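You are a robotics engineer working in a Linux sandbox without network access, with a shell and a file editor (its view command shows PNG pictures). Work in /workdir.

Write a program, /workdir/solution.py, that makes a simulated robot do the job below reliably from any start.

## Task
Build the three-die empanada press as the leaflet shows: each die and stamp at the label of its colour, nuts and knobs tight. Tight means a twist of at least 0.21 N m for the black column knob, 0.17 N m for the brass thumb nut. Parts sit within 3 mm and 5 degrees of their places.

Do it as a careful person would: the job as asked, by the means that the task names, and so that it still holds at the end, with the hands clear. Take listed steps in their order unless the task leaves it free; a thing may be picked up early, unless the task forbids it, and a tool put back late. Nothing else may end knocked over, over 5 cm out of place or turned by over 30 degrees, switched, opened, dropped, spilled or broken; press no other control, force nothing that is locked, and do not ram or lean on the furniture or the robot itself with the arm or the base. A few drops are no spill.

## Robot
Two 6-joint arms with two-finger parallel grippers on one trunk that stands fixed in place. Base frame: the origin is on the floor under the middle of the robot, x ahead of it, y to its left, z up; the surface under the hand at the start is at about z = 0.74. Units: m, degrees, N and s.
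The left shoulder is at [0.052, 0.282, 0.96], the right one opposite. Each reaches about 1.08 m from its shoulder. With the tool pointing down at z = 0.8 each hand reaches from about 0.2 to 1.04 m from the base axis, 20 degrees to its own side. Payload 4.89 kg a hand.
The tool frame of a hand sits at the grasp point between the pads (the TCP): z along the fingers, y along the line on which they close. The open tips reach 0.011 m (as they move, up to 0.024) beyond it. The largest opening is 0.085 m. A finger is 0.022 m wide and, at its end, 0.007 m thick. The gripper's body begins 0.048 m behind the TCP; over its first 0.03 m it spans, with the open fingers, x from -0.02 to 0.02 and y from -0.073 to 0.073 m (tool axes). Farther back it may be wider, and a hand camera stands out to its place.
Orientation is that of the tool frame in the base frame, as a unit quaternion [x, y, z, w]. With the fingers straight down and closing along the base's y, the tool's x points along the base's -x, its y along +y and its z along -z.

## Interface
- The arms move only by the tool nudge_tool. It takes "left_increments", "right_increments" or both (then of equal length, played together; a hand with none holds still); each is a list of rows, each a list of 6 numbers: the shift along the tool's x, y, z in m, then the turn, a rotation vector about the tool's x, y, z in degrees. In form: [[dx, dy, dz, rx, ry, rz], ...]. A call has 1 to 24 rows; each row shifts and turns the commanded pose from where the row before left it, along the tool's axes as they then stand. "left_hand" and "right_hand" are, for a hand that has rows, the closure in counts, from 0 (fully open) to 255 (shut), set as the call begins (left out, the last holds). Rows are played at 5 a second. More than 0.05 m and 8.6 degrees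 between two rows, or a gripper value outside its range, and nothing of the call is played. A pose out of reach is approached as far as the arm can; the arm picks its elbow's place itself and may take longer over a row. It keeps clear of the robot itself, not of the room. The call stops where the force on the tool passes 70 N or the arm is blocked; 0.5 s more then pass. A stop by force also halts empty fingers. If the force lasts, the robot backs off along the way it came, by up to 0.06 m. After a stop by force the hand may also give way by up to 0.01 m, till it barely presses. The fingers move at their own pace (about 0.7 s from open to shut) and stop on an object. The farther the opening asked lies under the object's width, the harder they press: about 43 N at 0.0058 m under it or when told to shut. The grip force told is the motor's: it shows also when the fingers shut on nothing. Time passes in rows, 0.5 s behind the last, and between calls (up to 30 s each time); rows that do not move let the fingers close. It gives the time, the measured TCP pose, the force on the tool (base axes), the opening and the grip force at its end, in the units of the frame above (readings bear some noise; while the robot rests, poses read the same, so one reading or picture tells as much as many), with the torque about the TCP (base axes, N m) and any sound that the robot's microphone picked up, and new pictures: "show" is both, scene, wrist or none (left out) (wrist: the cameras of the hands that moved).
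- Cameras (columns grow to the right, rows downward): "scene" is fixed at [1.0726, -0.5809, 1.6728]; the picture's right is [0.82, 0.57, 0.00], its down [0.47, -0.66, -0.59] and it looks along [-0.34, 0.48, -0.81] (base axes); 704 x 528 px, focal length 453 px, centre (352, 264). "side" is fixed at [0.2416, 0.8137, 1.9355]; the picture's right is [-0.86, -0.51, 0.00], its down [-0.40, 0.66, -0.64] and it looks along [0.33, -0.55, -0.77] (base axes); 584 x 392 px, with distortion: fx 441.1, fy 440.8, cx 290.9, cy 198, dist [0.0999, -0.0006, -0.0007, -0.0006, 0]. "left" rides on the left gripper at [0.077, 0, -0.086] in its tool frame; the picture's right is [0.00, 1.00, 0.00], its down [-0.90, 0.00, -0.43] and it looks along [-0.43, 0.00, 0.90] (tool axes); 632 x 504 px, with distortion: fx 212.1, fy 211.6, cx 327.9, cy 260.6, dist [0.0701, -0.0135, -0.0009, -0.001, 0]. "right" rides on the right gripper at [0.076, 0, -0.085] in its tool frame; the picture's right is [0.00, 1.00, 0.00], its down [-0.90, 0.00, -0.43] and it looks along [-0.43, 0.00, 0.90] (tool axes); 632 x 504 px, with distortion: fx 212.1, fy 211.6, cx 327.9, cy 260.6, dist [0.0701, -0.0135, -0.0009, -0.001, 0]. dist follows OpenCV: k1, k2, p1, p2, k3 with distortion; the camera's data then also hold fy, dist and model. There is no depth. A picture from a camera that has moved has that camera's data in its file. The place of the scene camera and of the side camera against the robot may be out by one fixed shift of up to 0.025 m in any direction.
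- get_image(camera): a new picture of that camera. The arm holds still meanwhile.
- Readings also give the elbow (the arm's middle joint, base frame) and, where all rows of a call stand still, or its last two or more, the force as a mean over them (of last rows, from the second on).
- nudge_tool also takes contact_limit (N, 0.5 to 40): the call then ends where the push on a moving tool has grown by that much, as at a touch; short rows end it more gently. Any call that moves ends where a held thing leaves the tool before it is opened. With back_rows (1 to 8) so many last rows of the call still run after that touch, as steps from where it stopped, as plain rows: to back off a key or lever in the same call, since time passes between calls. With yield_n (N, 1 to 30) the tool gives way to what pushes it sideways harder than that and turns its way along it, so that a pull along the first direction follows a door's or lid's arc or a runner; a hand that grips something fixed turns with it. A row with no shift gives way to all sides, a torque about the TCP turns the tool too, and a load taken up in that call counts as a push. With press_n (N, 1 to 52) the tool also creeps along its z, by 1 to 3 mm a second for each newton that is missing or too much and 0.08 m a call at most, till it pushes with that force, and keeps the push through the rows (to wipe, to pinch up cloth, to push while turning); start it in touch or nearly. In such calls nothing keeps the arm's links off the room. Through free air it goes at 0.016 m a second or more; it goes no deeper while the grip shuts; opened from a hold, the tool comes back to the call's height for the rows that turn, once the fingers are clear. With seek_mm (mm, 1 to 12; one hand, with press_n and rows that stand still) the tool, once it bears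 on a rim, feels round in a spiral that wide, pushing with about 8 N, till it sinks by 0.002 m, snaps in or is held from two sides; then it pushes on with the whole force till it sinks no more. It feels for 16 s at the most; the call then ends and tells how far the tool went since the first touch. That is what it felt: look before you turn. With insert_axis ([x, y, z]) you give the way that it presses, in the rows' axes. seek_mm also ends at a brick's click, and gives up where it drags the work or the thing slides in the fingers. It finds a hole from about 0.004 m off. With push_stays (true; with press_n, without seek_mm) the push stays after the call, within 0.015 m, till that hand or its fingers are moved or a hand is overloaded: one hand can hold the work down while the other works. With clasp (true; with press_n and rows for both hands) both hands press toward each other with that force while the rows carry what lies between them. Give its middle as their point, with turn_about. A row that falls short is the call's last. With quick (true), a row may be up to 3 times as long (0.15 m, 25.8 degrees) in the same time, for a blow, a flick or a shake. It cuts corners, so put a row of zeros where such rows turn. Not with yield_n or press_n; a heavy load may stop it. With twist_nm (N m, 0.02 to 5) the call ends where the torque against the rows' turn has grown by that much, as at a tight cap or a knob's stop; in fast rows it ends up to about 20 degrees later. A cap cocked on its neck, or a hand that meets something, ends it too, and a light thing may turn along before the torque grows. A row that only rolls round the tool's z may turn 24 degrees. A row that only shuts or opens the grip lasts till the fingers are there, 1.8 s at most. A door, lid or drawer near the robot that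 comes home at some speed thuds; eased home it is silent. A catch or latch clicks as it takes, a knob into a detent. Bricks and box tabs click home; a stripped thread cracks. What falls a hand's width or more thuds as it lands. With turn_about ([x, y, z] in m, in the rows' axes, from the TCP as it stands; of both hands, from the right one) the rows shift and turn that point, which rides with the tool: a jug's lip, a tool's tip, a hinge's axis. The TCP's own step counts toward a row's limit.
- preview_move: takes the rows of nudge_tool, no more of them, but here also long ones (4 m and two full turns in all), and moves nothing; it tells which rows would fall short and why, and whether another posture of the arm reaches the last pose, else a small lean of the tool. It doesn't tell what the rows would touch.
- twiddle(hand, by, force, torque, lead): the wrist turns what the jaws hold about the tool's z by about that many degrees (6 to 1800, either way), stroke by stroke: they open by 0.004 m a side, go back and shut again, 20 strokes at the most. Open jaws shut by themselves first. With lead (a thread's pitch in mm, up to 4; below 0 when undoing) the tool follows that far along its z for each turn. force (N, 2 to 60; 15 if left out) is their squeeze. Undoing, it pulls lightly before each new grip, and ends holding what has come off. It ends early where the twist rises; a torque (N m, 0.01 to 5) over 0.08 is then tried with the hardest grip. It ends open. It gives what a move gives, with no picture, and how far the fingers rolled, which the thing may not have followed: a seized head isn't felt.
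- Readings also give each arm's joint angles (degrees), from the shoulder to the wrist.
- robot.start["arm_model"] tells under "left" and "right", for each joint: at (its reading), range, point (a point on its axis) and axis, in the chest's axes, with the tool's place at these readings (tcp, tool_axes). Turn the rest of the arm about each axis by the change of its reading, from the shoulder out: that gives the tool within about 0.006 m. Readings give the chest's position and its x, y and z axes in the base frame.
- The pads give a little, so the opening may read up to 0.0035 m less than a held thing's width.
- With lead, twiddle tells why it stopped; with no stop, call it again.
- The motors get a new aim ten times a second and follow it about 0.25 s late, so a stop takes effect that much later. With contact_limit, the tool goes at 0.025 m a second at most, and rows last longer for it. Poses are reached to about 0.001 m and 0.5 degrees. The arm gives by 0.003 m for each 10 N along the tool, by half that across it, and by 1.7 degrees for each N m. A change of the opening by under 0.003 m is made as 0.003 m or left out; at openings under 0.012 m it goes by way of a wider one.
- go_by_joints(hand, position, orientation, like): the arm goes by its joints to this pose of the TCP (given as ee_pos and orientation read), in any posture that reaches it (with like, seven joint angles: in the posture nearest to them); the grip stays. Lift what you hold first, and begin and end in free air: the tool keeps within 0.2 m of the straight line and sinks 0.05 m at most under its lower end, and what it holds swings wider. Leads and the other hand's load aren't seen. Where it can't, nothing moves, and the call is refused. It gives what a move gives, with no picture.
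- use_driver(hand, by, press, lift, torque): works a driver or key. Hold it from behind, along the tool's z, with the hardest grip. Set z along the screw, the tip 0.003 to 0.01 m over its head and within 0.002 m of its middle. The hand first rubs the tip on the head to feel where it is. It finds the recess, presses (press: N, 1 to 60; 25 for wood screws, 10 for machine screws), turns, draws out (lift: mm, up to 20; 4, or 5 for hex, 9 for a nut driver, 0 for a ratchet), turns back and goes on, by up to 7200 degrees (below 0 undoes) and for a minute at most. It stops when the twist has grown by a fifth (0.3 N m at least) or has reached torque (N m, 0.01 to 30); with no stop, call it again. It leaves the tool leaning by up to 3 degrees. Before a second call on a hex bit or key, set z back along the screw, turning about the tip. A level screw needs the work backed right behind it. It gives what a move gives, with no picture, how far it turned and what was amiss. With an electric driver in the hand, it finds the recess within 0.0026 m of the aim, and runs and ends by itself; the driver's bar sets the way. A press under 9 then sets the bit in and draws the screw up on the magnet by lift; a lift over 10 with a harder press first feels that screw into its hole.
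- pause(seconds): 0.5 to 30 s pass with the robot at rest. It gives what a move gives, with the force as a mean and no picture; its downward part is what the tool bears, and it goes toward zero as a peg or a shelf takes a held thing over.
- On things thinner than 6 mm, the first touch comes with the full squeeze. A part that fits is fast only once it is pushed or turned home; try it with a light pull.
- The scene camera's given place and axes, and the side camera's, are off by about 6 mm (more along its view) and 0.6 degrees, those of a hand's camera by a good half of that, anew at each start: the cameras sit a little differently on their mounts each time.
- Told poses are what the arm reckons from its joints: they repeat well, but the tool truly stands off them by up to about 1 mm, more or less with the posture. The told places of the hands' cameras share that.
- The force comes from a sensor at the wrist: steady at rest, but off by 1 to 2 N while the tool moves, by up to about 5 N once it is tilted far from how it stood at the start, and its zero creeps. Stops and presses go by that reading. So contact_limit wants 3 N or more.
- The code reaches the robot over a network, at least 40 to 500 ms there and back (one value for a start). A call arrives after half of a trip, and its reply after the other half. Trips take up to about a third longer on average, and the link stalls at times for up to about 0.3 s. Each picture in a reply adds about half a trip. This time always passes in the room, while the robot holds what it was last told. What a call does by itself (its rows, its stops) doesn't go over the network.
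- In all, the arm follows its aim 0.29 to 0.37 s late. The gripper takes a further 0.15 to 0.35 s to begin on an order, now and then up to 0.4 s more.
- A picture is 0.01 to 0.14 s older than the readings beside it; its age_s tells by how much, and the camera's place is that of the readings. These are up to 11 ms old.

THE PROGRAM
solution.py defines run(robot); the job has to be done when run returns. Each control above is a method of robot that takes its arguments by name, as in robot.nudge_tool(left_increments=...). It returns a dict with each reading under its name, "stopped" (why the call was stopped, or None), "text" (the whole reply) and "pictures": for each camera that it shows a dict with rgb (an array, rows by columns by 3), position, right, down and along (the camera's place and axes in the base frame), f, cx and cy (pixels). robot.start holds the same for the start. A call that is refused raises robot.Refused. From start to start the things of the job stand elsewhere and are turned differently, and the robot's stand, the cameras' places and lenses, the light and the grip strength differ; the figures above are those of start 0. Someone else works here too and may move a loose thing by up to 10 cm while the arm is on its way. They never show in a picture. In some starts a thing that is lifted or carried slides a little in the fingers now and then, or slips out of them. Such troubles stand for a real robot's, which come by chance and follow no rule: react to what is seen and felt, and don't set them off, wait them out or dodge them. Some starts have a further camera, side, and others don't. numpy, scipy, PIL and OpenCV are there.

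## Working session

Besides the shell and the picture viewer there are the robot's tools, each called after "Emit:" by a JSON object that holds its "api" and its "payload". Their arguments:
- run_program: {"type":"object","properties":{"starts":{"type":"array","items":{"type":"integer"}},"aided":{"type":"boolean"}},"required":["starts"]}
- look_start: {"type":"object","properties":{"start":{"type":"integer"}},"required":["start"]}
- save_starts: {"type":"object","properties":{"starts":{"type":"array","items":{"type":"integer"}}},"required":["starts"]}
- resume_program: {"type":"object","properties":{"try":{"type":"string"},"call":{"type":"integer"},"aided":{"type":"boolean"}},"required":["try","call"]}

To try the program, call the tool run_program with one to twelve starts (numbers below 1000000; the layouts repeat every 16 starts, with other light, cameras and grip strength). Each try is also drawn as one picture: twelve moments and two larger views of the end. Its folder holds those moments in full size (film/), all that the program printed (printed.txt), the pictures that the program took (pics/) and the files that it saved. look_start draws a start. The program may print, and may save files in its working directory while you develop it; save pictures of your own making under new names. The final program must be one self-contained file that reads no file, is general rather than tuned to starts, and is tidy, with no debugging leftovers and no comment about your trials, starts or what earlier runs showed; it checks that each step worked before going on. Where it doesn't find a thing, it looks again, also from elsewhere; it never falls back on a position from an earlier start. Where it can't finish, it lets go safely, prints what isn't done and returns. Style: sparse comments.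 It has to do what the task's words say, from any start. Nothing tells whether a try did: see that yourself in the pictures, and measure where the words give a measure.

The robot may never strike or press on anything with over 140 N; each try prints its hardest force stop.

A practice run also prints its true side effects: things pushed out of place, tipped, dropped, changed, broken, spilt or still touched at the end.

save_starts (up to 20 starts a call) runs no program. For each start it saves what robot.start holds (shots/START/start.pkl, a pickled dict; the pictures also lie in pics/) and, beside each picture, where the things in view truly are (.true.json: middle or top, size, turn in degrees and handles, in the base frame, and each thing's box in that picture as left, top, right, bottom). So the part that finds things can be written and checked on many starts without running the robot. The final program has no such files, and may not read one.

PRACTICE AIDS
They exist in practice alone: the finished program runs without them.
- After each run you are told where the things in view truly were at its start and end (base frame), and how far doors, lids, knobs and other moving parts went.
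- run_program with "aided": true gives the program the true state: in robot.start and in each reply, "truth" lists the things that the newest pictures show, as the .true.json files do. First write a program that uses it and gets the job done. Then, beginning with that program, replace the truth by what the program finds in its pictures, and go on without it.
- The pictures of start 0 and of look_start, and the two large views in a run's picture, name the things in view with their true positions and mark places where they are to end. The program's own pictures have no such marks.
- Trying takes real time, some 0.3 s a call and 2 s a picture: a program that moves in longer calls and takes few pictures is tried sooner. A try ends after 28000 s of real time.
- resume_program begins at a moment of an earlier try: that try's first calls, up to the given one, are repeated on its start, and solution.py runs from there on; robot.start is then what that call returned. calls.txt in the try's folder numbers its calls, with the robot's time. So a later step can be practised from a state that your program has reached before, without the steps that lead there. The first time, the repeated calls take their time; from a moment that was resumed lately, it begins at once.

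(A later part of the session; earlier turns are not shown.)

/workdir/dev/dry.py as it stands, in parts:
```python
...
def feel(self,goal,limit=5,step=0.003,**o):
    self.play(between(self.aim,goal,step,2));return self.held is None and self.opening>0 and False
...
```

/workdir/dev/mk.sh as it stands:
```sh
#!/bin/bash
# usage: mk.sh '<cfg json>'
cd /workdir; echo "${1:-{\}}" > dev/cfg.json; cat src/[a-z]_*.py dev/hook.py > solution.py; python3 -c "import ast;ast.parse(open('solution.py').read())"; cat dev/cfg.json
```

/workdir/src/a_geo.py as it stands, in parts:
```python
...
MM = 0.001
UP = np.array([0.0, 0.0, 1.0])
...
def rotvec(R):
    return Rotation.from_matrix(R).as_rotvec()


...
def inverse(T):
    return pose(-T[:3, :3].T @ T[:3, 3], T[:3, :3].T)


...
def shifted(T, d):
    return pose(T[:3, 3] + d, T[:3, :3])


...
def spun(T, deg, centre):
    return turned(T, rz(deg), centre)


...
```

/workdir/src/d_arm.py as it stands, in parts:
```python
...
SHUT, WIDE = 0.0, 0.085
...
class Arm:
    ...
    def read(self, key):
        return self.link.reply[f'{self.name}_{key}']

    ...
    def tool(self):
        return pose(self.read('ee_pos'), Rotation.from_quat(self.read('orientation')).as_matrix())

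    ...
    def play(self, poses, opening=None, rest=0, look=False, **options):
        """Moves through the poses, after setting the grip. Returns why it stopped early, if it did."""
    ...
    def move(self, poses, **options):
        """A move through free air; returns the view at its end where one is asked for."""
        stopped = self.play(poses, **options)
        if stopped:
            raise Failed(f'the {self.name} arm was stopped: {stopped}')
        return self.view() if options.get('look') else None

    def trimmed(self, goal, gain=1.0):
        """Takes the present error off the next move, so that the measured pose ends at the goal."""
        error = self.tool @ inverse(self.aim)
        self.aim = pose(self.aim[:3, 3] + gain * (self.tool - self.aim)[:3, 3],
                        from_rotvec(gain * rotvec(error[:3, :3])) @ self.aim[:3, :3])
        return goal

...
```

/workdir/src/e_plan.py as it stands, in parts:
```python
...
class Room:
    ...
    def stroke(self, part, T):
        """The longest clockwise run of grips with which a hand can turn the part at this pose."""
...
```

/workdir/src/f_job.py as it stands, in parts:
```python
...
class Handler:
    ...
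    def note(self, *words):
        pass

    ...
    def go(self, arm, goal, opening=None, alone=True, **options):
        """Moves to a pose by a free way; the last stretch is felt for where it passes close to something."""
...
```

```bash
cd /workdir; cat src/c_vision.py src/c_world.py; cat dev/off.py
```

```text
# ---------------------------------------------------------------- pictures

TABLE_Z = 0.74
BENCH_LOW, BENCH_HIGH = np.array([0.52, -0.68]), np.array([1.16, 0.74])
BENCH_GRID = with_z(np.mgrid[0.62:0.95:0.012, -0.45:0.5:0.012].reshape(2, -1).T, TABLE_Z)


def sample(image, uv):
    uv = uv.astype(np.float32)
    if uv.ndim == 2:
        return sample(image, uv[None])[0]
    return cv2.remap(image, uv[..., 0], uv[..., 1], cv2.INTER_LINEAR, borderMode=cv2.BORDER_REPLICATE)


class View:
    """A hand camera's picture. `mount` corrects the camera's told place and axes, and is shared by its views."""

    def __init__(self, picture, tool, opening, mount):
        self.rgb = np.asarray(picture['rgb'])[..., :3]
        self.image = cv2.GaussianBlur(self.rgb.astype(np.float32), (0, 0), 0.6)
        u, _, v = np.linalg.svd(np.array([picture['right'], picture['down'], picture['along']], float).T)
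        self.told = pose(picture['position'], u @ v)
        self.focal = np.array([picture['f'], picture.get('fy', picture['f'])])
        self.middle = np.array([picture['cx'], picture['cy']])
        self.dist = picture.get('dist', [0] * 5)
        self.tool, self.opening, self.mount = tool, opening, mount
        self.fingers = finger_prisms(opening)
        self.free = np.zeros(self.rgb.shape[:2], np.uint8)
        self.free[5:-5, 5:-5] = 1
        for prism in self.fingers:
            corners = apply(inverse(self.camera) @ tool @ FINGER_PLANE, prism.corners)
            uv = self.pixels(corners[corners[:, 2] > 0.008])
            cv2.fillConvexPoly(self.free, cv2.convexHull(np.int32(uv)), 0)
        self.free = cv2.erode(self.free, np.ones((13, 13), np.uint8)).astype(np.float32)
        uv = self.project(BENCH_GRID)
        colours = sample(self.image, uv)[sample(self.free, uv) > 0.99]
        self.table = np.median(colours if len(colours) > 20 else self.image[self.free > 0], axis=0)

    @property
    def camera(self):
        return self.told @ pose(self.mount[:3], from_rotvec(self.mount[3:]))

    def pixels(self, q):
        z = np.maximum(q[..., 2], 1e-3)
        x, y = np.clip(q[..., 0] / z, -2.2, 2.2), np.clip(q[..., 1] / z, -2.2, 2.2)
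        k1, k2, p1, p2, k3 = self.dist
        r = np.minimum(x * x + y * y, 4.0)
        g = 1 + r * (k1 + r * (k2 + r * k3))
        xy = np.stack([x * g + 2 * p1 * x * y + p2 * (r + 2 * x * x),
                       y * g + p1 * (r + 2 * y * y) + 2 * p2 * x * y], -1)
        return xy * self.focal.astype(q.dtype) + self.middle.astype(q.dtype)

    def project(self, points):
        return self.pixels(apply(inverse(self.camera), points))

    def shows(self, points, others=(), close=False):
        """Which points are in sight. With `close` they may lie in front of the fingers."""
        eye, uv = self.camera[:3, 3], self.project(points)
        clear = sample(self.free, uv) > 0.99
        if close:
            to = inverse(self.tool @ FINGER_PLANE)
            clear = ~np.any([p.hides(apply(to, points), apply(to, eye), 1.2 * MM) for p in self.fingers], 0)
            clear &= ((uv > 6) & (uv < np.array(self.rgb.shape[1::-1]) - 6)).all(1)
        for part in others:
            to = inverse(part.T)
            for prism in part.shape.prisms:
                if clear.any():
                    clear &= ~prism.hides(apply(to, points), apply(to, eye), -0.3 * MM if part.fitted else MM)
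        return clear

    def tint(self, rgb):
        """Lightness, red against green and green against blue, all relative to the table."""
        c = np.log((rgb + 10) / (self.table + 10))
        return np.stack([c.mean(-1), c[..., 0] - c[..., 1], c[..., 1] - c[..., 2]], -1)

    def edges_near(self, points, tangents, reach, weights=None):
        """For each model point: the best edge across it within reach, its normal and its strength."""
        uv = self.project(points)
        along = self.project(points + tangents * 1e-4) - uv
        along /= np.linalg.norm(along, axis=1, keepdims=True) + 1e-12
        normal = along[:, ::-1] * [1, -1]
        steps = np.arange(-reach - 1.0, reach + 1.1, 0.5)
        line = uv[:, None] + steps[None, :, None] * normal[:, None]
        profile = sum(sample(self.image, line + k * along[:, None]) for k in (-1, 0, 1)) / 3
        slope = profile[:, 2:] - profile[:, :-2]
        if weights is None:
            slope = np.linalg.norm(slope, axis=2) * 15 / np.sqrt(profile[:, 1:-1].mean(2) + 60)
        else:
            slope = (slope * weights[:, None]).sum(2)
        steps = steps[2:-2]
        peak = (slope[:, 1:-1] >= slope[:, 2:]) & (slope[:, 1:-1] > slope[:, :-2])
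        merit = np.sqrt(np.maximum(slope[:, 1:-1], 0)) * peak * np.exp(-0.7 * (steps / reach) ** 2)
        best, k = merit.argmax(1), np.arange(len(points))
        a, b, c = slope[k, best], slope[k, best + 1], slope[k, best + 2]
        offset = steps[best] + np.clip(0.25 * (a - c) / np.minimum(a - 2 * b + c, -1e-6), -0.5, 0.5)
        return uv + offset[:, None] * normal, normal, b * (merit.max(1) > 0)


def solve(residuals, x, spread, scale, rounds=3):
    """Robust Gauss-Newton on pixel residuals, with a prior of the given spread around zero."""
    free = np.flatnonzero(spread)
    for _ in range(rounds):
        r, weight = residuals(x)
        J = np.array([(residuals(x + 1e-5 * np.eye(len(x))[k])[0] - r) / 1e-5 for k in free]).T
        weight = weight / (1 + (r / scale) ** 2)
        prior = 1 / spread[free] ** 2
        x = x.copy()
        x[free] -= np.linalg.solve(J.T @ (J * weight[:, None]) + np.diag(prior), J.T @ (weight * r) + prior * x[free])
    return x


def moved(T, x, centre, axes=np.eye(3)):
    return shifted(turned(T, from_rotvec(axes @ x[3:6]), centre), axes @ x[:3])


def trust(strength):
    return np.clip((strength - 4) / 8, 0, 1)


def fit(shape, T, views, spread, others=(), reaches=(4, 2.5, 1.5), close=False, axes=np.eye(3)):
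    """Fits a shape's edges to the views. Returns its pose, the share of edges found and how many are in sight."""
    centre, x, spread = apply(T, shape.centre), np.zeros(6), np.array(spread, float)
    sights = []
    for view in views:
        p, t = shape.edges_seen(apply(inverse(T), view.camera[:3, 3]))
        keep = view.shows(apply(T, p), others, close)
        if keep.sum() >= 8:
            sights.append((view, p[keep], t[keep]))
    if not sights:
        return T, 0.0, 0
    for reach in reaches:
        now = moved(T, x, centre, axes)
        found = [v.edges_near(apply(now, p), t @ now[:3, :3].T, reach) for v, p, t in sights]
        weight = trust(np.concatenate([f[2] for f in found]))

        def residuals(x):
            at = moved(T, x, centre, axes)
            return np.concatenate([((v.project(apply(at, p)) - uv) * n).sum(1)
                                   for (v, p, _), (uv, n, _) in zip(sights, found)]), weight
        x = solve(residuals, x, spread, 0.3 * reach)
    r = residuals(x)[0]
    return moved(T, x, centre, axes), float(np.mean(weight * np.exp(-(r / 1.2) ** 2))), len(r)


def leeway(mm, degrees):
    return np.r_[np.array(mm) * MM, np.radians(degrees)]


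def lying_freely(shape):
    return leeway((20, 20, 0), (0, 0, 15 if shape.period else 0))


def tint_of(shape, T, views):
    points = apply(T, shape.face)
    tints = [v.tint(sample(v.image, v.project(points)))[v.shows(points)] for v in views]
    tints = np.vstack(tints)
    return np.median(tints, axis=0) if len(tints) else np.zeros(3)


class Plane:
    """The views laid over one another on a level plane: the mean edge direction and the mean tint."""
    CELL = 1.8 * MM

    def __init__(self, views, z, low, high):
        self.low = np.array(low)
        xs, ys = (np.arange(a, b, self.CELL) for a, b in zip(low, high))
        points = np.stack(np.broadcast_arrays(xs[None], ys[:, None], z), -1).astype(np.float32)
        total = np.zeros(points.shape[:2], np.float32)
        self.edge, self.tint = total.astype(np.complex64), np.zeros_like(points)
        for view in views:
            q = cv2.transform(points, np.float32(inverse(view.camera)[:3]))
            uv = view.pixels(q).astype(np.float32)
            weight = cv2.erode(sample(view.free, uv), np.ones((3, 3))) * (0.09 / np.maximum((q * q).sum(2), 0.06)) ** 2
            if weight.max() < 0.02:
                continue
            tint = view.tint(sample(view.image, uv))
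            gx, gy = (cv2.Sobel(tint, cv2.CV_32F, *d, scale=0.125) for d in ((1, 0), (0, 1)))
            doubled = (gx * gx - gy * gy).sum(2) + 2j * (gx * gy).sum(2)
            self.edge += weight * doubled / (np.abs(doubled) + 0.03 ** 2)
            self.tint += weight[..., None] * tint
            total += weight
        self.seen = total > 0.04
        self.edge = (self.edge / (total + 0.02)).astype(np.complex64)
        self.tint = (self.tint / (total[..., None] + 0.02)).astype(np.float32)

    def match(self, shape, gate, count):
        """The places (x, y, yaw) where the shape's top face fits best."""
        pieces = [outline(p) for p in [shape.prisms[0].polygon] + shape.marks]
        points, normals = np.vstack([p[0] for p in pieces]), np.vstack([p[2] for p in pieces])
        pad = int(shape.radius / self.CELL) + 2
        edge = np.pad(self.edge, pad)
        stride = 2 if shape.radius > 0.06 else 1
        rows, columns = (stride * k for k in np.nonzero(gate[::stride, ::stride]))
        flat = (rows + pad) * edge.shape[1] + columns + pad
        best, best_yaw = np.full(len(flat), -1.0), np.zeros(len(flat))
        for yaw in np.arange(0, shape.period or 1, math.degrees(3 * MM / shape.radius)):
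            R = rz(yaw)[:2, :2]
            cells = np.rint(points @ R.T / self.CELL).astype(int)
            facing = np.conj((normals @ R.T @ [1, 1j]) ** 2).astype(np.complex64)
            score = (edge.ravel()[flat[:, None] + cells[:, 1] * edge.shape[1] + cells[:, 0]] @ facing).real
            best_yaw = np.where(score > best, yaw, best_yaw)
            best = np.maximum(best, score)
        xy, places = self.low + np.c_[columns, rows] * self.CELL, []
        while len(places) < count and len(best) and best.max() > 0.12 * len(points):
            k = best.argmax()
            places.append((*xy[k], best_yaw[k], best[k] / len(points)))
            best[np.linalg.norm(xy - xy[k], axis=1) < 12 * MM] = -1
        return places


# ---------------------------------------------------------------- finding things

HUES = {'red': 8, 'orange': 50, 'yellow': 76, 'green': 122, 'blue': -128}
LABEL_EDGE = {'red': (1, -0.5, 0), 'yellow': (1, 0, -0.5), 'green': (0, 1, -1)}
STOCK = {'platen': 1, 'bar': 1, 'die': 3, 'pad': 3, 'stamp': 3, 'knob': 2, 'collar': 2, 'nut': 2, 'spring': 2}
FLAVOURS = ('red', 'yellow', 'green')
# Where a fit may start from, against the place that the top face suggests.
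SEEDS = {'die': [pose(), pose(R=rz(180))], 'platen': [pose(), pose(R=rz(180))],
         'spring': [pose()] + [pose(7 * MM * rz(a)[:, 0]) for a in range(0, 360, 60)]}


def hue_off(tint, colour):
    return np.abs(wrap(np.degrees(np.arctan2(tint[..., 2], tint[..., 1])) - HUES[colour]))


def flavour_of(tint):
    return min(FLAVOURS, key=lambda c: hue_off(tint, c))


def could_be(kind, tint):
    """Whether a tint on the top face suits a kind of part."""
    light, vivid = tint[..., 0], np.hypot(tint[..., 1], tint[..., 2])

    def near(colour, degrees):
        return (hue_off(tint, colour) < degrees) & (vivid > 0.16)
    if kind in ('die', 'stamp'):
        return near('red', 24) | near('yellow', 20) | near('green', 26)
    if kind in ('platen', 'pad'):
        return (vivid < 0.4) & (light > (0.03 if kind == 'pad' else -0.9))
    if kind in ('knob', 'spring'):
        return (vivid < 0.45) & (light < (-0.35 if kind == 'knob' else -0.15))
    return {'base': near('green', 40), 'bar': near('blue', 35), 'collar': near('orange', 17),
            'nut': near('yellow', 22)}[kind]


def find_base(views, table):
    shape = SHAPES['base']
    plane = Plane(views, table + shape.top, BENCH_LOW, BENCH_HIGH)
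    green = cv2.blur(could_be('base', plane.tint).astype(np.float32), (35, 35))
    places = plane.match(shape, green > 0.7, 1)
    if not places:
        return None
    x, y, yaw, _ = places[0]
    options = []
    for half_turn in (0, 180):
        T = pose([x, y, table], rz(yaw + half_turn))
        tints = []
        for label in LABELS:
            p, _, n = outline(label)
            points = apply(T, with_z(p - 3.5 * MM * n, shape.top))
            tints.append(np.median(sample(plane.tint, (points[:, :2] - plane.low) / plane.CELL), axis=0))
        options += [(sum(hue_off(t, c) for t, c in zip(tints, order)), order, T)
                    for order in itertools.permutations(FLAVOURS)]
    _, order, T = min(options, key=lambda o: o[0])
    return T, order


def calibrate(views, T, order, height_doubt):
    """Fits one camera's mount, and the base as that arm reckons it, to the labels and the columns."""
    shape, mount = SHAPES['base'], views[0].mount
    pieces = [outline(label, 0.4) for label in LABELS]
    points = with_z(np.vstack([p[0] for p in pieces]), shape.top + 0.5 * MM)
    tangents = with_z(np.vstack([p[1] for p in pieces]), 0)
    weights = np.vstack([np.tile(LABEL_EDGE[c], (len(p[0]), 1)) for c, p in zip(order, pieces)])
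    spread = np.r_[[6 * MM] * 3, [0.01] * 3, 0.02, 0.02, height_doubt, 0, 0, 0.1]
    x, base = np.r_[mount, np.zeros(6)], Part('base', T)
    base.fitted = True
    for reach in (8, 8, 6, 4, 3, 2, 2):
        base.T = now = moved(T, x[6:], T[:3, 3])
        found = []
        for view in views:
            keep = view.shows(apply(now, points), [base])
            if keep.sum() > 20:
                p = points[keep]
                found.append((view, p, *view.edges_near(apply(now, p), tangents[keep] @ now[:3, :3].T, reach,
                                                        weights[keep])))
        if len(found) < 3:
            raise Failed('the labels of the base are not in sight')
        weight = trust(np.concatenate([f[4] for f in found]))

        def residuals(x):
            mount[:] = x[:6]
            at = moved(T, x[6:], T[:3, 3])
            return np.concatenate([((v.project(apply(at, p)) - uv) * n).sum(1) for v, p, uv, n, _ in found]), weight
        x = solve(residuals, x, spread, reach / 6)
    error = float(np.median(np.abs(residuals(x)[0])))
    return moved(T, x[6:], T[:3, 3]), error


def clash(a, b, gap=-2 * MM):
    """Whether the footprints of two parts come nearer than the gap."""
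    if apart(a.T, b.T) > a.shape.radius + b.shape.radius + gap:
        return False
    for one, other in ((a, b), (b, a)):
        body = other.shape.prisms[0]
        points = apply(inverse(other.T) @ one.T, np.vstack([one.shape.face, one.shape.edges[:, :3]]))
        points[:, 2] = (body.z0 + body.z1) / 2
        if (body.distance(points) < gap).any():
            return True
    return False


def nearest_views(shape, T, views, count=4):
    near = sorted(views, key=lambda v: np.linalg.norm(v.camera[:3, 3] - T[:3, 3]))
    return list(itertools.islice((v for v in near if v.shows(apply(T, shape.face)).mean() > 0.5), count))


def detect(wanted, views, table, known, low=BENCH_LOW, high=BENCH_HIGH):
    """Finds upright parts on the table, as many of each kind as wanted, clear of the known ones."""
    ground = Plane(views, table, low, high)
    plain = (np.hypot(ground.tint[..., 1], ground.tint[..., 2]) < 0.13) & (np.abs(ground.tint[..., 0] + 0.2) < 0.55)
    seen = cv2.blur(ground.seen.astype(np.float32), (61, 61))
    on_table = cv2.blur((plain & ground.seen).astype(np.float32), (61, 61)) > 0.4 * seen
    places = []
    for kind, count in wanted.items():
        shape = SHAPES[kind]
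        plane = Plane(views, table + shape.top, low, high)
        gate = on_table & (cv2.blur(np.abs(plane.edge), (21, 21)) > 0.08)
        window = int(0.7 * np.ptp(shape.prisms[0].polygon[:, 1]) / Plane.CELL) | 1
        gate &= cv2.blur(could_be(kind, plane.tint).astype(np.float32), (window, window)) > 0.45
        places += [(merit, kind, pose([x, y, table], rz(yaw)))
                   for x, y, yaw, merit in plane.match(shape, gate, 4 * count + 6)]
    found = []
    for merit, kind, T in sorted(places, key=lambda p: -p[0]):
        shape, part = SHAPES[kind], Part(kind, T)
        if sum(p.kind == kind for p in found) == wanted[kind] or any(clash(part, p) for p in known + found):
            continue
        near = nearest_views(shape, T, views)
        part.T, share, _ = max((fit(shape, T @ seed, near, lying_freely(shape), known + found)
                                for seed in SEEDS.get(kind, [pose()])), key=lambda f: f[1])
        tint = tint_of(shape, part.T, near)
        part.info = (merit, share, tint)
        if share < 0.55 or share + merit < (0.9 if kind == 'spring' else 1.15) or not could_be(kind, tint):
            continue
        if kind in ('die', 'stamp'):
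            part.colour = flavour_of(tint)
        found.append(part)
    return found
import glob,json,pickle,sys,time,re
for f in sorted(glob.glob('/workdir/src/[a-c]_*.py')): exec(compile(open(f).read(),f,'exec'))
def mount_tool(arm):
    A=np.array([[0,1,0],[-0.903,0,-0.43],[-0.43,0,0.903]]).T;u,_,v=np.linalg.svd(A)
    return pose([0.0765,0,-0.0855],u@v)
def load(path,mount=None,w=0.085):
    c=json.load(open(path.replace('.png','.json')));c['rgb']=cv2.imread(path)[...,::-1].copy()
    u,_,v=np.linalg.svd(np.array([c['right'],c['down'],c['along']],float).T)
    tool=pose(c['position'],u@v)@inverse(mount_tool(0))
    return View(c,tool,w,np.zeros(6) if mount is None else mount)
def truth(s):
    T={}
    for f in glob.glob(f'/workdir/shots/{s%16}/pics/*.true.json'):
        for t in json.load(open(f))['things']: T[(t['name'],tuple(t['centre']))]=t
    out=[]
    for t in T.values():
        n=t['name'].split();k={'platen':'platen'}.get(n[-1],n[-1])
        out.append(Part(k,pose([t['centre'][0],t['centre'][1],0.74],rz(t['yaw'])),n[0] if k in('die','stamp') else None))
    return out
def draw(v,parts,scale=2,close=False,im=None,col=(255,0,255)):
    if im is None: im=cv2.resize(v.rgb,None,fx=scale,fy=scale,interpolation=cv2.INTER_CUBIC)
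    for p in parts:
        P,_=p.shape.edges_seen(apply(inverse(p.T),v.camera[:3,3]));P=apply(p.T,P)
        if not len(P): continue
        ok=v.shows(P,[o for o in parts if o is not p],close)
        for u in (v.project(P)[ok]+0.5)*scale-0.5: cv2.circle(im,tuple(int(round(x)) for x in u),1 if scale>2 else 0,col,-1)
    return im
def save(im,f='/tmp/m.png'): cv2.imwrite(f,im[...,::-1])
def grid(ims,cols):
    h=max(i.shape[0] for i in ims);w=max(i.shape[1] for i in ims);W=np.zeros((h*((len(ims)+cols-1)//cols),w*cols,3),np.uint8)
    for k,i in enumerate(ims): W[(k//cols)*h:(k//cols)*h+i.shape[0],(k%cols)*w:(k%cols)*w+i.shape[1]]=i
    return W
def vload(run,n):
    d=pickle.load(open(f'/workdir/runs/{run}/v/{n:03d}.pkl','rb'));pic=dict(d['pic']);pic['rgb']=cv2.imread(f'/workdir/runs/{run}/v/{n:03d}.png')[...,::-1].copy()
    v=View(pic,d['tool'],d['opening'],d['mount'].copy());v.d=d;v.parts=[]
    for k,T,c,f in d['parts']:
        p=Part(k,T,c);p.fitted=f;v.parts.append(p)
    return v
def state(run,n=None):
    f=sorted(glob.glob(f'/workdir/runs/{run}/state_*.pkl'))
    return pickle.load(open(f[0] if n is None else f[n],'rb'))
def vnums(run): return [int(f[-7:-4]) for f in sorted(glob.glob(f'/workdir/runs/{run}/v/*.pkl'))]
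```

View /workdir/start0/pics/000_scene.png

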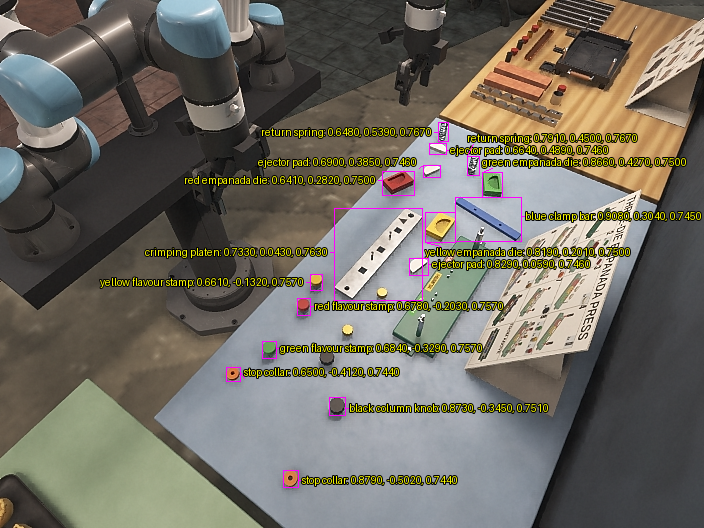

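```bash
cd /workdir; ls runs dev; cat runs/020_start14/log.txt | tail -70; cat dev/ed.py; cat dev/dry.py
```

```text
dev:
ba0.py
ba1.py
bases.pkl
cal0.npy
cal6.pkl
cam.py
cfg.json
col0.py
dry.py
e1.py
e2.py
e3.py
ed.py
fake.py
hook.py
kin.py
lib0.py
lib1.py
lib2.py
m1.py
mk.sh
mont.py
off.py
s_hand.py
s_hit.py
s_knob.py
t1.py
t2.py
vis0.py

runs:
002_start1
003_start0
004_start0
005_start0
006_start1
006_start13
006_start14
006_start2
006_start4
006_start9
007_start0
008_start0
009_start0
010_start0
010_start13
010_start14
010_start2
011_start0
011_start13
011_start14
011_start2
012_start0
013_start2
014_start0
014_start13
014_start14
014_start2
015_start0
015_start13
015_start14
015_start2
016_start13
017_start13
018_start13
019_start13
020_start14
206 565 turn 1178.22 41.22 0.46 29.60 True
216 578 creep 1219.44 [0.1 0.08 0.12 0.21 0.22 0.26 0.29 0.3 0.38] 29.90 True
217 580 inspect knob [1.2 0.1 2.5] 3.54 0.02 0.58 43
217 580 DONE knob 1 cpu 2
217 580 plan knob (right,(0.00,0.00),7,45,180) 15 direct
219 589 refit knob [1.045 0.33] 0.00 0.80 35
222 594 grasp knob [-0.56 -0.27 -0.44] 29.60 32.80
223 599 hold knob [-1.3 0.2 -0.9] [-0.02 0.37 0] 0.71 28
225 600 aim [-0.76 0.17 0.34]
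226 603 down 1.09 [0.167 0.428] [2.2 1.1 1.5]
227 605 inspect knob [1 0.5 -2.7] 0.65 0.00 0.76 36
227 605 stroke right 72.00 -0.68
230 616 turn 0.00 71.99 -0.26 31.60 False
232 623 turn 71.99 71.84 -0.21 30.90 False
234 630 turn 143.83 72.04 -0.22 30.90 False
236 636 turn 215.87 71.98 -0.30 32.00 False
238 642 turn 287.85 71.85 -0.26 29.60 False
240 648 turn 359.70 71.83 -0.26 31.60 False
242 655 turn 431.53 72.00 -0.16 30.90 False
244 662 turn 503.53 71.98 -0.27 30.90 False
246 668 turn 575.51 72.36 -0.29 32.00 False
248 674 turn 647.87 71.99 -0.28 29.60 False
250 680 turn 719.86 72.41 -0.31 31.60 False
252 687 turn 792.27 72.04 -0.27 30.90 False
254 693 turn 864.31 71.53 -0.23 30.90 False
256 699 turn 935.84 72.06 -0.24 32.00 False
258 706 turn 1007.90 71.98 -0.19 29.90 False
260 712 turn 1079.88 71.88 -0.16 31.60 False
262 717 turn 1151.77 72.02 -0.21 30.90 False
264 724 turn 1223.78 71.89 -0.21 30.30 False
266 730 turn 1295.67 72.00 -0.25 32.00 False
268 736 turn 1367.67 71.89 -0.29 29.90 False
270 742 turn 1439.56 72.10 -0.07 31.60 False
272 749 turn 1511.66 71.95 -0.24 31.30 False
274 755 turn 1583.61 72.14 -0.32 29.90 False
276 762 turn 1655.75 72.04 -0.37 32.00 False
278 768 turn 1727.79 71.74 -0.26 29.60 False
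280 774 turn 1799.54 71.87 -0.25 31.60 False
282 780 turn 1871.41 72.12 -0.29 30.90 False
284 786 turn 1943.53 71.72 -0.28 30.90 False
286 792 turn 2015.25 72.15 -0.33 32.00 False
288    ! stopped in row 10 (right hand): the torque grew by the amount asked; the commanded pose is now the measured one
288 797 turn 2087.40 67.56 -0.78 29.60 True
298 810 creep 2154.96 [0.32 0.3 0.17 0.16 0.07 0.02 0.02 0.01 0.38] 29.60 True
299 812 inspect knob [0.7 1.1 -1.2] 1.25 0.00 0.85 43
299 812 DONE knob 2 cpu 3
300 816 platen right [0.67 0.23 0.16] -0.16 0.74 223
303 829 platen left [0.62 -0.49 0.32] 0.10 0.71 434
303 829 DONE look at the platen cpu 3
306 840 refit red stamp [-0.197 -0.105] 0.00 0.66 82
306 840 shank red stamp 28.32 0.43 46 [0.26 0.23 0.38 0.43 0.39 0.39 0.42 0.42 0.29 0.23]
Traceback (most recent call last):
  File "solution.py", line 1684, in run
    else: job.build(job.index)
          ~~~~~~~~~^^^^^^^^^^^
  File "solution.py", line 1619, in build
    step(*arguments)
    ~~~~^^^^^^^^^^^^
  File "solution.py", line 1584, in stamp
    self.place(self.seat('stamp', 'platen', STATIONS[k], 0, 60, entry=22, sure=8, period=90), self.flavours[k])
    ~~~~~~~~~~^^^^^^^^^^^^^^^^^^^^^^^^^^^^^^^^^^^^^^^^^^^^^^^^^^^^^^^^^^^^^^^^^^^^^^^^^^^^^^^^^^^^^^^^^^^^^^^^^
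  File "solution.py", line 1539, in place
    arm, planned = self.take(part, seat)
                   ~~~~~~~~~^^^^^^^^^^^^
  File "solution.py", line 1273, in take
    self.read_shank(part)
    ~~~~~~~~~~~~~~~^^^^^^
  File "solution.py", line 1225, in read_shank
    raise Failed(f'the shank of the {part} cannot be made out')
<run_path>.Failed: the shank of the red stamp cannot be made out
def sub(p,a,b):
    p='/workdir/src/'+p+'.py' if '/' not in p else p
    s=open(p).read();assert s.count(a)==1,(p,s.count(a),a);open(p,'w').write(s.replace(a,b))
def cut(p,a,z,b):
    p='/workdir/src/'+p+'.py' if '/' not in p else p
    s=open(p).read();assert s.count(a)==1,(p,s.count(a),a);i=s.index(a);j=s.index(z,i+1) if z else len(s);open(p,'w').write(s[:i]+b+s[j:])
exec(open('fake.py').read())
exec(open('off.py').read().split("def mount_tool")[0].split('\n')[0]);src=open('off.py').read();exec(src[src.index('def truth('):src.index('def draw(')])
B=pickle.load(open('bases.pkl','rb'))
class Dry(Job):
    def survey(self):
        r=self.room;r.base=Part('base',pose([*B[S%16],0.74],rz(-90)));r.base.fitted=True;r.parts=truth(S);self.flavours=FLAVOURS
        rng=np.random.default_rng(S)
        if S>=16:
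            for p in r.parts:
                if p.kind!='platen' and p.kind!='bar': p.T=p.T@pose(R=rz(rng.uniform(0,360)))
        r.mark_bench()
        for k in('nut','nut','knob'):
            while 1:
                p=Part(k,pose([rng.uniform(B[S%16][0]-0.3,0.95),rng.uniform(-0.45,-0.05),0.74]))
                if not any(clash(p,o,0.03) for o in r.others()): break
            r.parts.append(p)
        r.mark_bench()
        for a in self.arms: a.frames['base']=r.base.T
    def note(self,*w):
        if w[0]=='plan': self.log.append('%s:%s%d/%d%s'%(w[1].kind[:2],w[2][0][0],w[2][3],w[2][4]//180,'' if isinstance(w[4],str) else '*'))
    def still_there(self,*a,**k): return True
    def neighbours_stayed(self,*a): return True
    def locate_platen(self,arm,*a): arm.frames['platen']=arm.frames['base']
    def read_shank(self,part):
        arm=self.arms[int(part.T[1,3]<0)]
        for h in(-35,5):
            if not self.look_from(arm,part.T[:3,3]+0.075*UP,h*arm.side,35,0): self.log.append('NOLOOK')
        part.squared=True
    def screw(self,part,seat,travel,*a):
        g=self.room.stroke(part,shifted(part.T,-UP*travel));self.log.append('[%s%d/%d]'%(g[0].arm.name[0],np.degrees(np.arccos(-g[0].G[2,2])),8*len(g)-8))
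        self.go(g[0].arm,shifted(part.T@g[0].G,UP*0.03),g[0].opening);part.T=shifted(part.T,-UP*travel)
    def hand_over(self,part,seat):
        self.log.append('HAND');return Job.hand_over(self,part,seat)
    def check_hold(self,*a): pass
    def inspect(self,*a): return True
    def grasp(self,part,grip): self.link.robot.width=grip.width;Job.grasp(self,part,grip);self.link.robot.width=0.01
    def done(self,n): pass
Arm.view=lambda s:True
CFG={}
fit=lambda sh,T,*a,**k:(T,1,1)
def feel(self,goal,limit=5,step=0.003,**o):
    self.play(between(self.aim,goal,step,2));return self.held is None and self.opening>0 and False
Arm.feel=feel
_t=Handler.touch
def touch(self,arm,point,doubt=0.003,force=4):
    self.link.robot.width=0
    try: _t(self,arm,point,doubt,force)
    except Failed as e:
        if 'nothing' not in str(e): raise
    return 0
Handler.touch=touch
if __name__=='__main__':
  for S in map(int,sys.argv[1:]):
    f=Fake(pickle.load(open(f'/workdir/shots/{S%16}/start.pkl','rb')));j=Dry(f);j.log=[];t0=time.time()
    try: j.build()
    except Failed as e: j.log.append('FAIL '+str(e))
    print(S,'%.0fs rows %d calls %d'%(time.time()-t0,f.rows,f.calls),' '.join(j.log[next((i for i,l in enumerate(j.log) if l[:2]=='kn'),0):] if len(sys.argv)>3 else j.log),flush=True)
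```

```bash
cd /workdir; grep -v '   !' runs/020_start14/log.txt | head -60; echo; grep -v '   !' runs/019_start13/log.txt | sed -n '1,200p' | cut -c1-120 | awk 'NR<14 || NR%4==0 || /creep|stroke/'; cat dev/fake.py; cat dev/s_knob.py; ls runs/020_start14; sed -n '170,180p' runs/020_start14/calls.txt | cut -c1-400
```

```text
151 425 resumed /workdir/runs/015_start14/state_151.pkl 0.00
151 425 stroke left 112.00 -0.68
154 436 turn 0.00 51.15 0.53 30.90 True
156 441 turn 51.15 55.83 0.56 31.60 True
158 446 turn 106.99 46.52 0.54 32.00 True
160 451 turn 153.51 43.95 0.51 31.60 True
162 456 turn 197.46 46.93 0.53 32.00 True
164 461 turn 244.39 42.92 0.46 31.60 True
166 466 turn 287.31 42.82 0.47 32.00 True
168 471 turn 330.13 45.24 0.51 32.00 True
170 475 turn 375.37 45.50 0.50 32.00 True
172 480 turn 420.87 43.23 0.50 31.60 True
174 485 turn 464.10 43.74 0.49 32.00 True
176 490 turn 507.83 47.90 0.61 32.00 True
178 495 turn 555.73 44.51 0.51 31.60 True
180 500 turn 600.24 48.30 0.57 31.60 True
182 505 turn 648.54 41.89 0.53 31.30 True
184 510 turn 690.42 51.60 0.58 31.60 True
186 515 turn 742.03 43.33 0.48 29.90 True
188 520 turn 785.36 52.59 0.55 29.90 True
190 526 turn 837.95 40.10 0.48 29.90 True
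192 530 turn 878.04 38.77 0.42 29.60 True
194 535 turn 916.82 45.08 0.54 29.90 True
196 540 turn 961.89 42.97 0.51 29.60 True
198 545 turn 1004.86 47.59 0.53 29.60 True
200 550 turn 1052.45 44.17 0.48 29.60 True
202 555 turn 1096.63 37.96 0.45 29.60 True
204 560 turn 1134.58 43.63 0.54 29.90 True
206 565 turn 1178.22 41.22 0.46 29.60 True
216 578 creep 1219.44 [0.1 0.08 0.12 0.21 0.22 0.26 0.29 0.3 0.38] 29.90 True
217 580 inspect knob [1.2 0.1 2.5] 3.54 0.02 0.58 43
217 580 DONE knob 1 cpu 2
217 580 plan knob (right,(0.00,0.00),7,45,180) 15 direct
219 589 refit knob [1.045 0.33] 0.00 0.80 35
222 594 grasp knob [-0.56 -0.27 -0.44] 29.60 32.80
223 599 hold knob [-1.3 0.2 -0.9] [-0.02 0.37 0] 0.71 28
225 600 aim [-0.76 0.17 0.34]
226 603 down 1.09 [0.167 0.428] [2.2 1.1 1.5]
227 605 inspect knob [1 0.5 -2.7] 0.65 0.00 0.76 36
227 605 stroke right 72.00 -0.68
230 616 turn 0.00 71.99 -0.26 31.60 False
232 623 turn 71.99 71.84 -0.21 30.90 False
234 630 turn 143.83 72.04 -0.22 30.90 False
236 636 turn 215.87 71.98 -0.30 32.00 False
238 642 turn 287.85 71.85 -0.26 29.60 False
240 648 turn 359.70 71.83 -0.26 31.60 False
242 655 turn 431.53 72.00 -0.16 30.90 False
244 662 turn 503.53 71.98 -0.27 30.90 False
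246 668 turn 575.51 72.36 -0.29 32.00 False
248 674 turn 647.87 71.99 -0.28 29.60 False
250 680 turn 719.86 72.41 -0.31 31.60 False
252 687 turn 792.27 72.04 -0.27 30.90 False
254 693 turn 864.31 71.53 -0.23 30.90 False
256 699 turn 935.84 72.06 -0.24 32.00 False
258 706 turn 1007.90 71.98 -0.19 29.90 False
260 712 turn 1079.88 71.88 -0.16 31.60 False
262 717 turn 1151.77 72.02 -0.21 30.90 False
264 724 turn 1223.78 71.89 -0.21 30.30 False
266 730 turn 1295.67 72.00 -0.25 32.00 False
268 736 turn 1367.67 71.89 -0.29 29.90 False

169 503 resumed /workdir/runs/015_start13/state_169.pkl 0.00
169 503 stroke left 136.00 -0.87
173 522 turn 0.00 135.85 0.01 31.60 False
175 531 turn 135.85 136.01 -0.03 31.60 False
177 540 turn 271.86 136.18 -0.02 32.00 False
179 550 turn 408.04 136.30 0.02 32.00 False
181 558 turn 544.34 135.93 0.02 32.00 False
183 567 turn 680.28 135.93 -0.01 32.00 False
185 576 turn 816.20 135.85 0.00 32.00 False
187 585 turn 952.05 135.89 -0.01 32.00 False
189 595 turn 1087.94 136.03 -0.00 32.00 False
191 603 turn 1223.96 136.30 -0.00 32.00 False
193 612 turn 1360.27 135.83 0.02 32.00 False
199 639 turn 1768.28 135.84 0.03 31.20 False
220 682 creep 2164.71 [0.27 0.3 0.3 0.3 0.22 0.2 0.16 0.17 0.14 0.14 0.15 -0.02 0.04 0.24 0.38 0.43] 29.60 True
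221 684 inspect knob [0.96 0.03 -0.47] 1.96 0.02 0.72 43
226 699 grasp knob [-0.09 -0.48 0.11] 30.80 23.90
231 711 inspect knob [0.2 -0.1 -3.3] 0.69 0.00 0.91 24
231 711 stroke right 248.00 -1.00
241 754 turn 495.91 247.84 0.02 31.20 False
253 812 turn 1487.26 247.91 0.04 31.20 False
286 881 creep 2220.51 [0.16 0.1 0.09 0.02 0.05 0.14 0.17 0.19 0.16 0.19 0.19 0.18 0.26 0.24 0.21 0.24 0.23 0.29 0.32 0.2
287 883 inspect knob [0.2 0.7 -2] 2.32 0.00 0.75 42
292 903 DONE look at the platen cpu 4
298 927 refit red stamp [0.888 -0.026] 0.00 0.86 33
  File "solution.py", line 1584, in stamp
    arm, planned = self.take(part, seat)
    ~~~~~~~~~~^^^^^^^^^^^^
  File "solution.py", line 776, in move
# kinematic dry run of the planner on the true layouts
import glob,json,pickle,sys,time
for f in sorted(glob.glob('/workdir/src/[a-z]_*.py')): exec(compile(open(f).read(),f,'exec'))
class Fake:
    Refused=RuntimeError
    def __init__(s,st): s.start=dict(st);s.r=dict(st);s.rows=0;s.calls=0
    def nudge_tool(s,**k):
        r=s.r=dict(s.r);r['stopped']=None;s.calls+=1
        for n,sg in (('left',1),('right',-1)):
            if n+'_increments' in k:
                T=s.__dict__.get(n,pose(r[n+'_ee_pos'],Rotation.from_quat(r[n+'_orientation']).as_matrix()));s.rows+=len(k[n+'_increments'])
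                for row in k[n+'_increments']:
                    lim=3 if k.get('quick') else 1
                    assert np.linalg.norm(row[:3])<0.05*lim and np.linalg.norm(row[3:])<8.6*lim,row
                    T=T@pose(row[:3],from_rotvec(np.radians(row[3:])));q=joints_for(sg,T,s.__dict__.get(n+'f',False))
                    if q is None: print('  IK!',n,T[:3,3].round(3))
                    else:
                        if abs(q[6]-r[n+'_joint angles'][6])>40: print('  JUMP',n,q,r[n+'_joint angles'])
                        r[n+'_joint angles']=q
                s.__dict__[n]=T;r[n+'_ee_pos']=T[:3,3];r[n+'_orientation']=Rotation.from_matrix(T[:3,:3]).as_quat()
                if n+'_hand' in k: r[n+'_grip_width']=s.width if k[n+'_hand']==255 else 0.085*(1-k[n+'_hand']/255)
        return r
    def go_by_joints(s,hand,position,orientation,like):
        r=s.r=dict(s.r);s.__dict__[hand]=pose(position,Rotation.from_quat(orientation).as_matrix());s.__dict__[hand+'f']=like[5]<0
        r[hand+'_ee_pos']=position;r[hand+'_orientation']=orientation;r[hand+'_joint angles']=like;return r
part=[p for p in job.room.parts if p.kind=='knob' and p.fitted][0]
t0=time.process_time()
run_=job.room.stroke(part,shifted(part.T,-UP*0.007));arm=run_[0].arm
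job.note('stroke',arm.name,len(run_),run_[0].G[:3,2],run_[-1].G[:3,2],time.process_time()-t0)
T=arm.frames['base']@inverse(job.room.base.T)@part.T
pitch=1.25*MM
def at(a,turned): return shifted(spun(T@run_[0].G,-a,T[:3,3]),-UP*min(0.007,pitch*turned/360))
def tq():
    return float((np.array(arm.read('moment'))+np.cross(arm.tool[:3,3]-T[:3,3],arm.read('wrist_force')))[2])
span=8*(len(run_)-1);op=run_[0].opening
job.go(arm,shifted(at(0,0),UP*0.035),op);arm.feel(at(0,0),6)
turned_=0
while turned_<3000:
    z=tq();f0=arm.force;arm.trimmed(None)
    step=8 if turned_+span<1700 else 4
    A=np.arange(step,span+0.1,step)
    st=arm.play([at(a,turned_+a) for a in A],opening=SHUT,twist_nm=0.18)
    a=-wrap(yaw_of(arm.tool@inverse(at(0,0)))+span/2)+span/2
    job.note('stroke',turned_,a,tq()-z,arm.force-f0,arm.opening/MM,arm.read('finger_force'),st)
    job.note('   err',(arm.tool-at(span,turned_+span))[:3,3]/MM,np.degrees(rotvec((arm.tool@inverse(at(span,0)))[:3,:3])))
    turned_+=a
    if st and turned_>1000 and abs(tq()-z)>0.08 and a<span-20:
        for k in range(24):
            if a+2>span: break
            a+=2;arm.play([at(a,turned_)],rest=1)
            job.note('creep',a,-wrap(yaw_of(arm.tool@inverse(at(0,0)))+span/2)+span/2,tq()-z,arm.force-f0,arm.opening/MM)
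            if abs(tq()-z)>CFG['upto']: break
        arm.move([],opening=op);break
    arm.move([at(b,turned_) for b in list(np.arange(a,0,-16))[1:]+[0]],opening=op,quick=True,rest=1)
    job.note('   back',(arm.tool-arm.aim)[:3,3]/MM,np.degrees(rotvec((arm.tool@inverse(arm.aim))[:3,:3])))
job.inspect(part,shifted(T,-UP*0.007),arm.move([shifted(arm.aim,UP*0.04)],look=True))
calls.txt
film
film.png
log.txt
pics
printed.txt
solution.py
state_217.pkl
state_299.pkl
state_303.pkl
v
170 475.3 s nudge_tool
171 477.2 s nudge_tool
172 479.8 s nudge_tool
173 482.3 s nudge_tool
174 484.9 s nudge_tool
175 487.0 s nudge_tool
176 490.2 s nudge_tool
177 492.3 s nudge_tool
178 495.1 s nudge_tool
179 497.2 s nudge_tool
180 500.1 s nudge_tool
```

```bash
cd /workdir; cat > dev/s_tq.py <<'E'
part=[p for p in job.room.parts if p.kind=='knob' and p.fitted][0]
run_=job.room.stroke(part,shifted(part.T,-UP*0.007));arm=run_[0].arm
T=arm.frames['base']@inverse(job.room.base.T)@part.T
def at(a): return shifted(spun(T@run_[0].G,-a,T[:3,3]),-UP*0.0002)
def log(tag,a):
    F=np.array(arm.read('wrist_force'));M=np.array(arm.read('moment'))
    job.note(tag,a,'F',F,'M',M.round(2).tolist(),'tw %.2f'%(M+np.cross(arm.tool[:3,3]-T[:3,3],F))[2],'err',(arm.tool-at(a))[:3,3]/MM,np.degrees(rotvec((arm.tool@inverse(at(a)))[:3,:3])),arm.opening/MM)
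span=8*(len(run_)-1);op=run_[0].opening
job.go(arm,shifted(at(0),UP*0.035),op);arm.feel(arm.trimmed(at(0)),6)
log('open',0)
for a in range(16,span+1,16): arm.play([at(a)],rest=2);log('open',a)
for a in range(span-16,-1,-16): arm.play([at(a)],rest=2);log('back',a)
arm.play([],opening=SHUT,rest=2);log('shut',0)
for a in range(16,span+1,16): arm.play([at(a)],rest=2);log('shut',a)
arm.play([],opening=op,rest=2);log('open',span)
v=arm.move([shifted(arm.aim,UP*0.04)],look=True)
E
dev/mk.sh '{"script":"s_tq.py","resume":[["015_start14",151]]}'
```

```text
{"script":"s_tq.py","resume":[["015_start14",151]]}
```

Emit:
{"api": "resume_program", "payload": {"try": "015_start14", "call": 151}}

```text
start 14: the program ran to its end; ended at 470 s after 26 calls; force stops 0; side effects: none; picture: runs/021_start14/film.png
truly, at the start (base frame, m): red empanada die middle [0.737, 0.329, 0.75], turned -68.0 degrees; ejector pad middle [0.862, 0.32, 0.746], turned -123.0 degrees; red flavour stamp middle [0.842, -0.209, 0.757], turned -147.0 degrees; yellow empanada die middle [0.961, 0.392, 0.75], turned -109.0 degrees; ejector pad middle [0.916, 0.132, 0.746], turned -147.0 degrees; yellow flavour stamp middle [0.731, -0.18, 0.757], turned -12.0 degrees; green empanada die middle [0.795, 0.442, 0.75], turned 34.0 degrees; ejector pad middle [0.938, 0.51, 0.746], turned -32.0 degrees; green flavour stamp middle [0.734, -0.234, 0.757], turned 120.0 degrees; crimping platen middle [0.732, 0.092, 0.763], turned -93.0 degrees; blue clamp bar middle [0.891, -0.013, 0.745], turned -90.0 degrees; return spring middle [0.84, 0.522, 0.767], turned -79.0 degrees; stop collar middle [0.955, -0.251, 0.744], turned 169.0 degrees; return spring middle [0.717, 0.484, 0.767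], turned -90.0 degrees; stop collar middle [0.945, -0.188, 0.744], turned -13.0 degrees; black column knob middle [0.908, -0.302, 0.751], turned -102.0 degrees
truly, at the end (base frame, m): red empanada die middle [1.03, 0.16, 0.768], turned -90.0 degrees; ejector pad middle [1.033, 0.08, 0.773], turned -91.0 degrees; red flavour stamp middle [0.842, -0.209, 0.757], turned -147.0 degrees; yellow empanada die middle [1.03, 0.079, 0.768], turned -90.0 degrees; ejector pad middle [1.034, 0.0, 0.773], turned -89.0 degrees; yellow flavour stamp middle [0.731, -0.18, 0.757], turned -12.0 degrees; green empanada die middle [1.03, 0.0, 0.768], turned -89.0 degrees; ejector pad middle [1.032, 0.16, 0.773], turned -90.0 degrees; green flavour stamp middle [0.734, -0.234, 0.757], turned 120.0 degrees; crimping platen middle [1.031, 0.079, 0.831], turned -90.0 degrees; blue clamp bar middle [0.891, -0.013, 0.745], turned -90.0 degrees; return spring middle [1.03, 0.225, 0.785], turned -94.0 degrees; stop collar middle [1.03, -0.066, 0.827], turned 169.0 degrees; return spring middle [1.029, -0.065, 0.785], turned -120.0 degrees; stop collar middle [1.03, 0.224, 0.829], turned -7.0 degrees; black column knob middle [0.908, -0.302, 0.751], turned -102.0 degrees
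```

```bash
cd /workdir; cat runs/021_start14/log.txt
```

```text
151 425 resumed /workdir/runs/015_start14/state_151.pkl 0.00
153 433 open 0 F [-3.4 2 -0.2] M [-0.17, -0.34, -0.34] tw -0.38 err [0.22 0.32 0.28] [0.12 -0.11 -0.36] 45.90
154 435 open 16 F [-3.4 1.1 -0.2] M [-0.08, -0.33, -0.21] tw -0.23 err [0.43 0.47 0.88] [0.13 0.26 -0.24] 45.90
155 436 open 32 F [-3.1 0.1 0] M [0.01, -0.28, -0.03] tw -0.03 err [0.16 0.79 0.28] [-0.13 0.4 -0.18] 45.90
156 438 open 48 F [-2.3 -1.2 -0.2] M [0.16, -0.21, 0.19] tw 0.21 err [-0.5 1.4 0.3] [-0.08 -0.12 -0.06] 45.90
157 439 open 64 F [-2 -2 0] M [0.23, -0.16, 0.29] tw 0.32 err [-0.21 0.75 0.48] [0.06 0.02 -0.01] 45.90
158 441 open 80 F [-1.1 -2.5 0.3] M [0.3, -0.03, 0.29] tw 0.32 err [0.33 0.91 0.58] [-0.04 0.24 -0.27] 45.90
159 442 open 96 F [-0.1 -3.9 0.3] M [0.45, 0.05, 0.26] tw 0.28 err [0.38 0.63 0.28] [0.01 0.21 -0.33] 45.90
160 444 open 112 F [0.5 -3.9 0.6] M [0.47, 0.12, 0.09] tw 0.10 err [-0.31 0.56 0.08] [-0.15 0.3 -0.17] 45.90
161 445 back 96 F [-0.3 -3.4 0.5] M [0.41, 0.05, 0.22] tw 0.24 err [0.4 0.7 1.1] [0.08 0.34 -0.3] 45.90
162 447 back 80 F [-0.9 -3.3 0.3] M [0.38, -0.02, 0.33] tw 0.36 err [0.23 0.71 0.58] [-0.21 0.34 -0.08] 45.90
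163 448 back 64 F [-1.8 -1.5 0.3] M [0.19, -0.1, 0.23] tw 0.25 err [0.09 0.95 0.88] [0.03 0.24 -0.43] 45.90
164 450 back 48 F [-2.2 -1.2 0.3] M [0.14, -0.13, 0.19] tw 0.21 err [-0 1.4 0.6] [-0.12 0.29 -0.21] 45.90
165 451 back 32 F [-3.1 0.3 -0.2] M [-0.01, -0.28, -0.04] tw -0.05 err [-0.14 0.49 0.18] [0.05 0.05 -0.24] 45.90
166 453 back 16 F [-3.4 1 -0.5] M [-0.06, -0.34, -0.2] tw -0.22 err [0.03 0.77 0.08] [-0.17 0.19 -0.13] 45.90
167 454 back 0 F [-3.1 1.9 -0.2] M [-0.16, -0.31, -0.34] tw -0.37 err [-0.08 0.82 0.18] [-0.19 0.16 -0.19] 45.90
168 456 shut 0 F [-1.8 -0.1 0.2] M [-0.21, -0.37, -0.4] tw -0.41 err [0.22 0.02 0.48] [-0.25 0.02 -0.25] 30.90
169 458 shut 16 F [-1 -0.7 -0.3] M [-0.1, -0.44, -0.2] tw -0.20 err [0.23 0.37 0.58] [-0.34 0 -0.2] 30.90
170 459 shut 32 F [-2.8 -2.8 0] M [-0.07, -0.39, 0.03] tw 0.05 err [0.06 0.39 0.28] [-0.19 0.03 0.02] 30.90
171 460 shut 48 F [-5 -2.9 0] M [0.32, -0.19, 0.16] tw 0.20 err [-0.95 0.58 0.18] [0.18 0.28 -0.33] 29.90
172 462 shut 64 F [-2.6 -0.6 0.2] M [0.34, -0.04, 0.37] tw 0.39 err [-1 1 -0.1] [0.09 0.17 0] 29.90
173 464 shut 80 F [-5 -0.5 0.3] M [0.44, 0.09, 0.35] tw 0.39 err [-0.7 1.4 0.1] [0.2 0.15 -0.28] 29.90
174 465 shut 96 F [-0.7 -1.3 0.2] M [0.67, 0.04, 0.37] tw 0.38 err [-0.4 1.7 0.1] [0.21 0.21 0.17] 29.90
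175 466 shut 112 F [2.4 -0.6 0.9] M [0.64, 0.16, 0.14] tw 0.11 err [-0 2.2 0.2] [0.29 0.12 -0.13] 29.60
176 468 open 112 F [0.2 -3.9 0.4] M [0.45, 0.07, 0.1] tw 0.11 err [-0.31 0.66 0.48] [0.14 0.1 -0.14] 45.90
```

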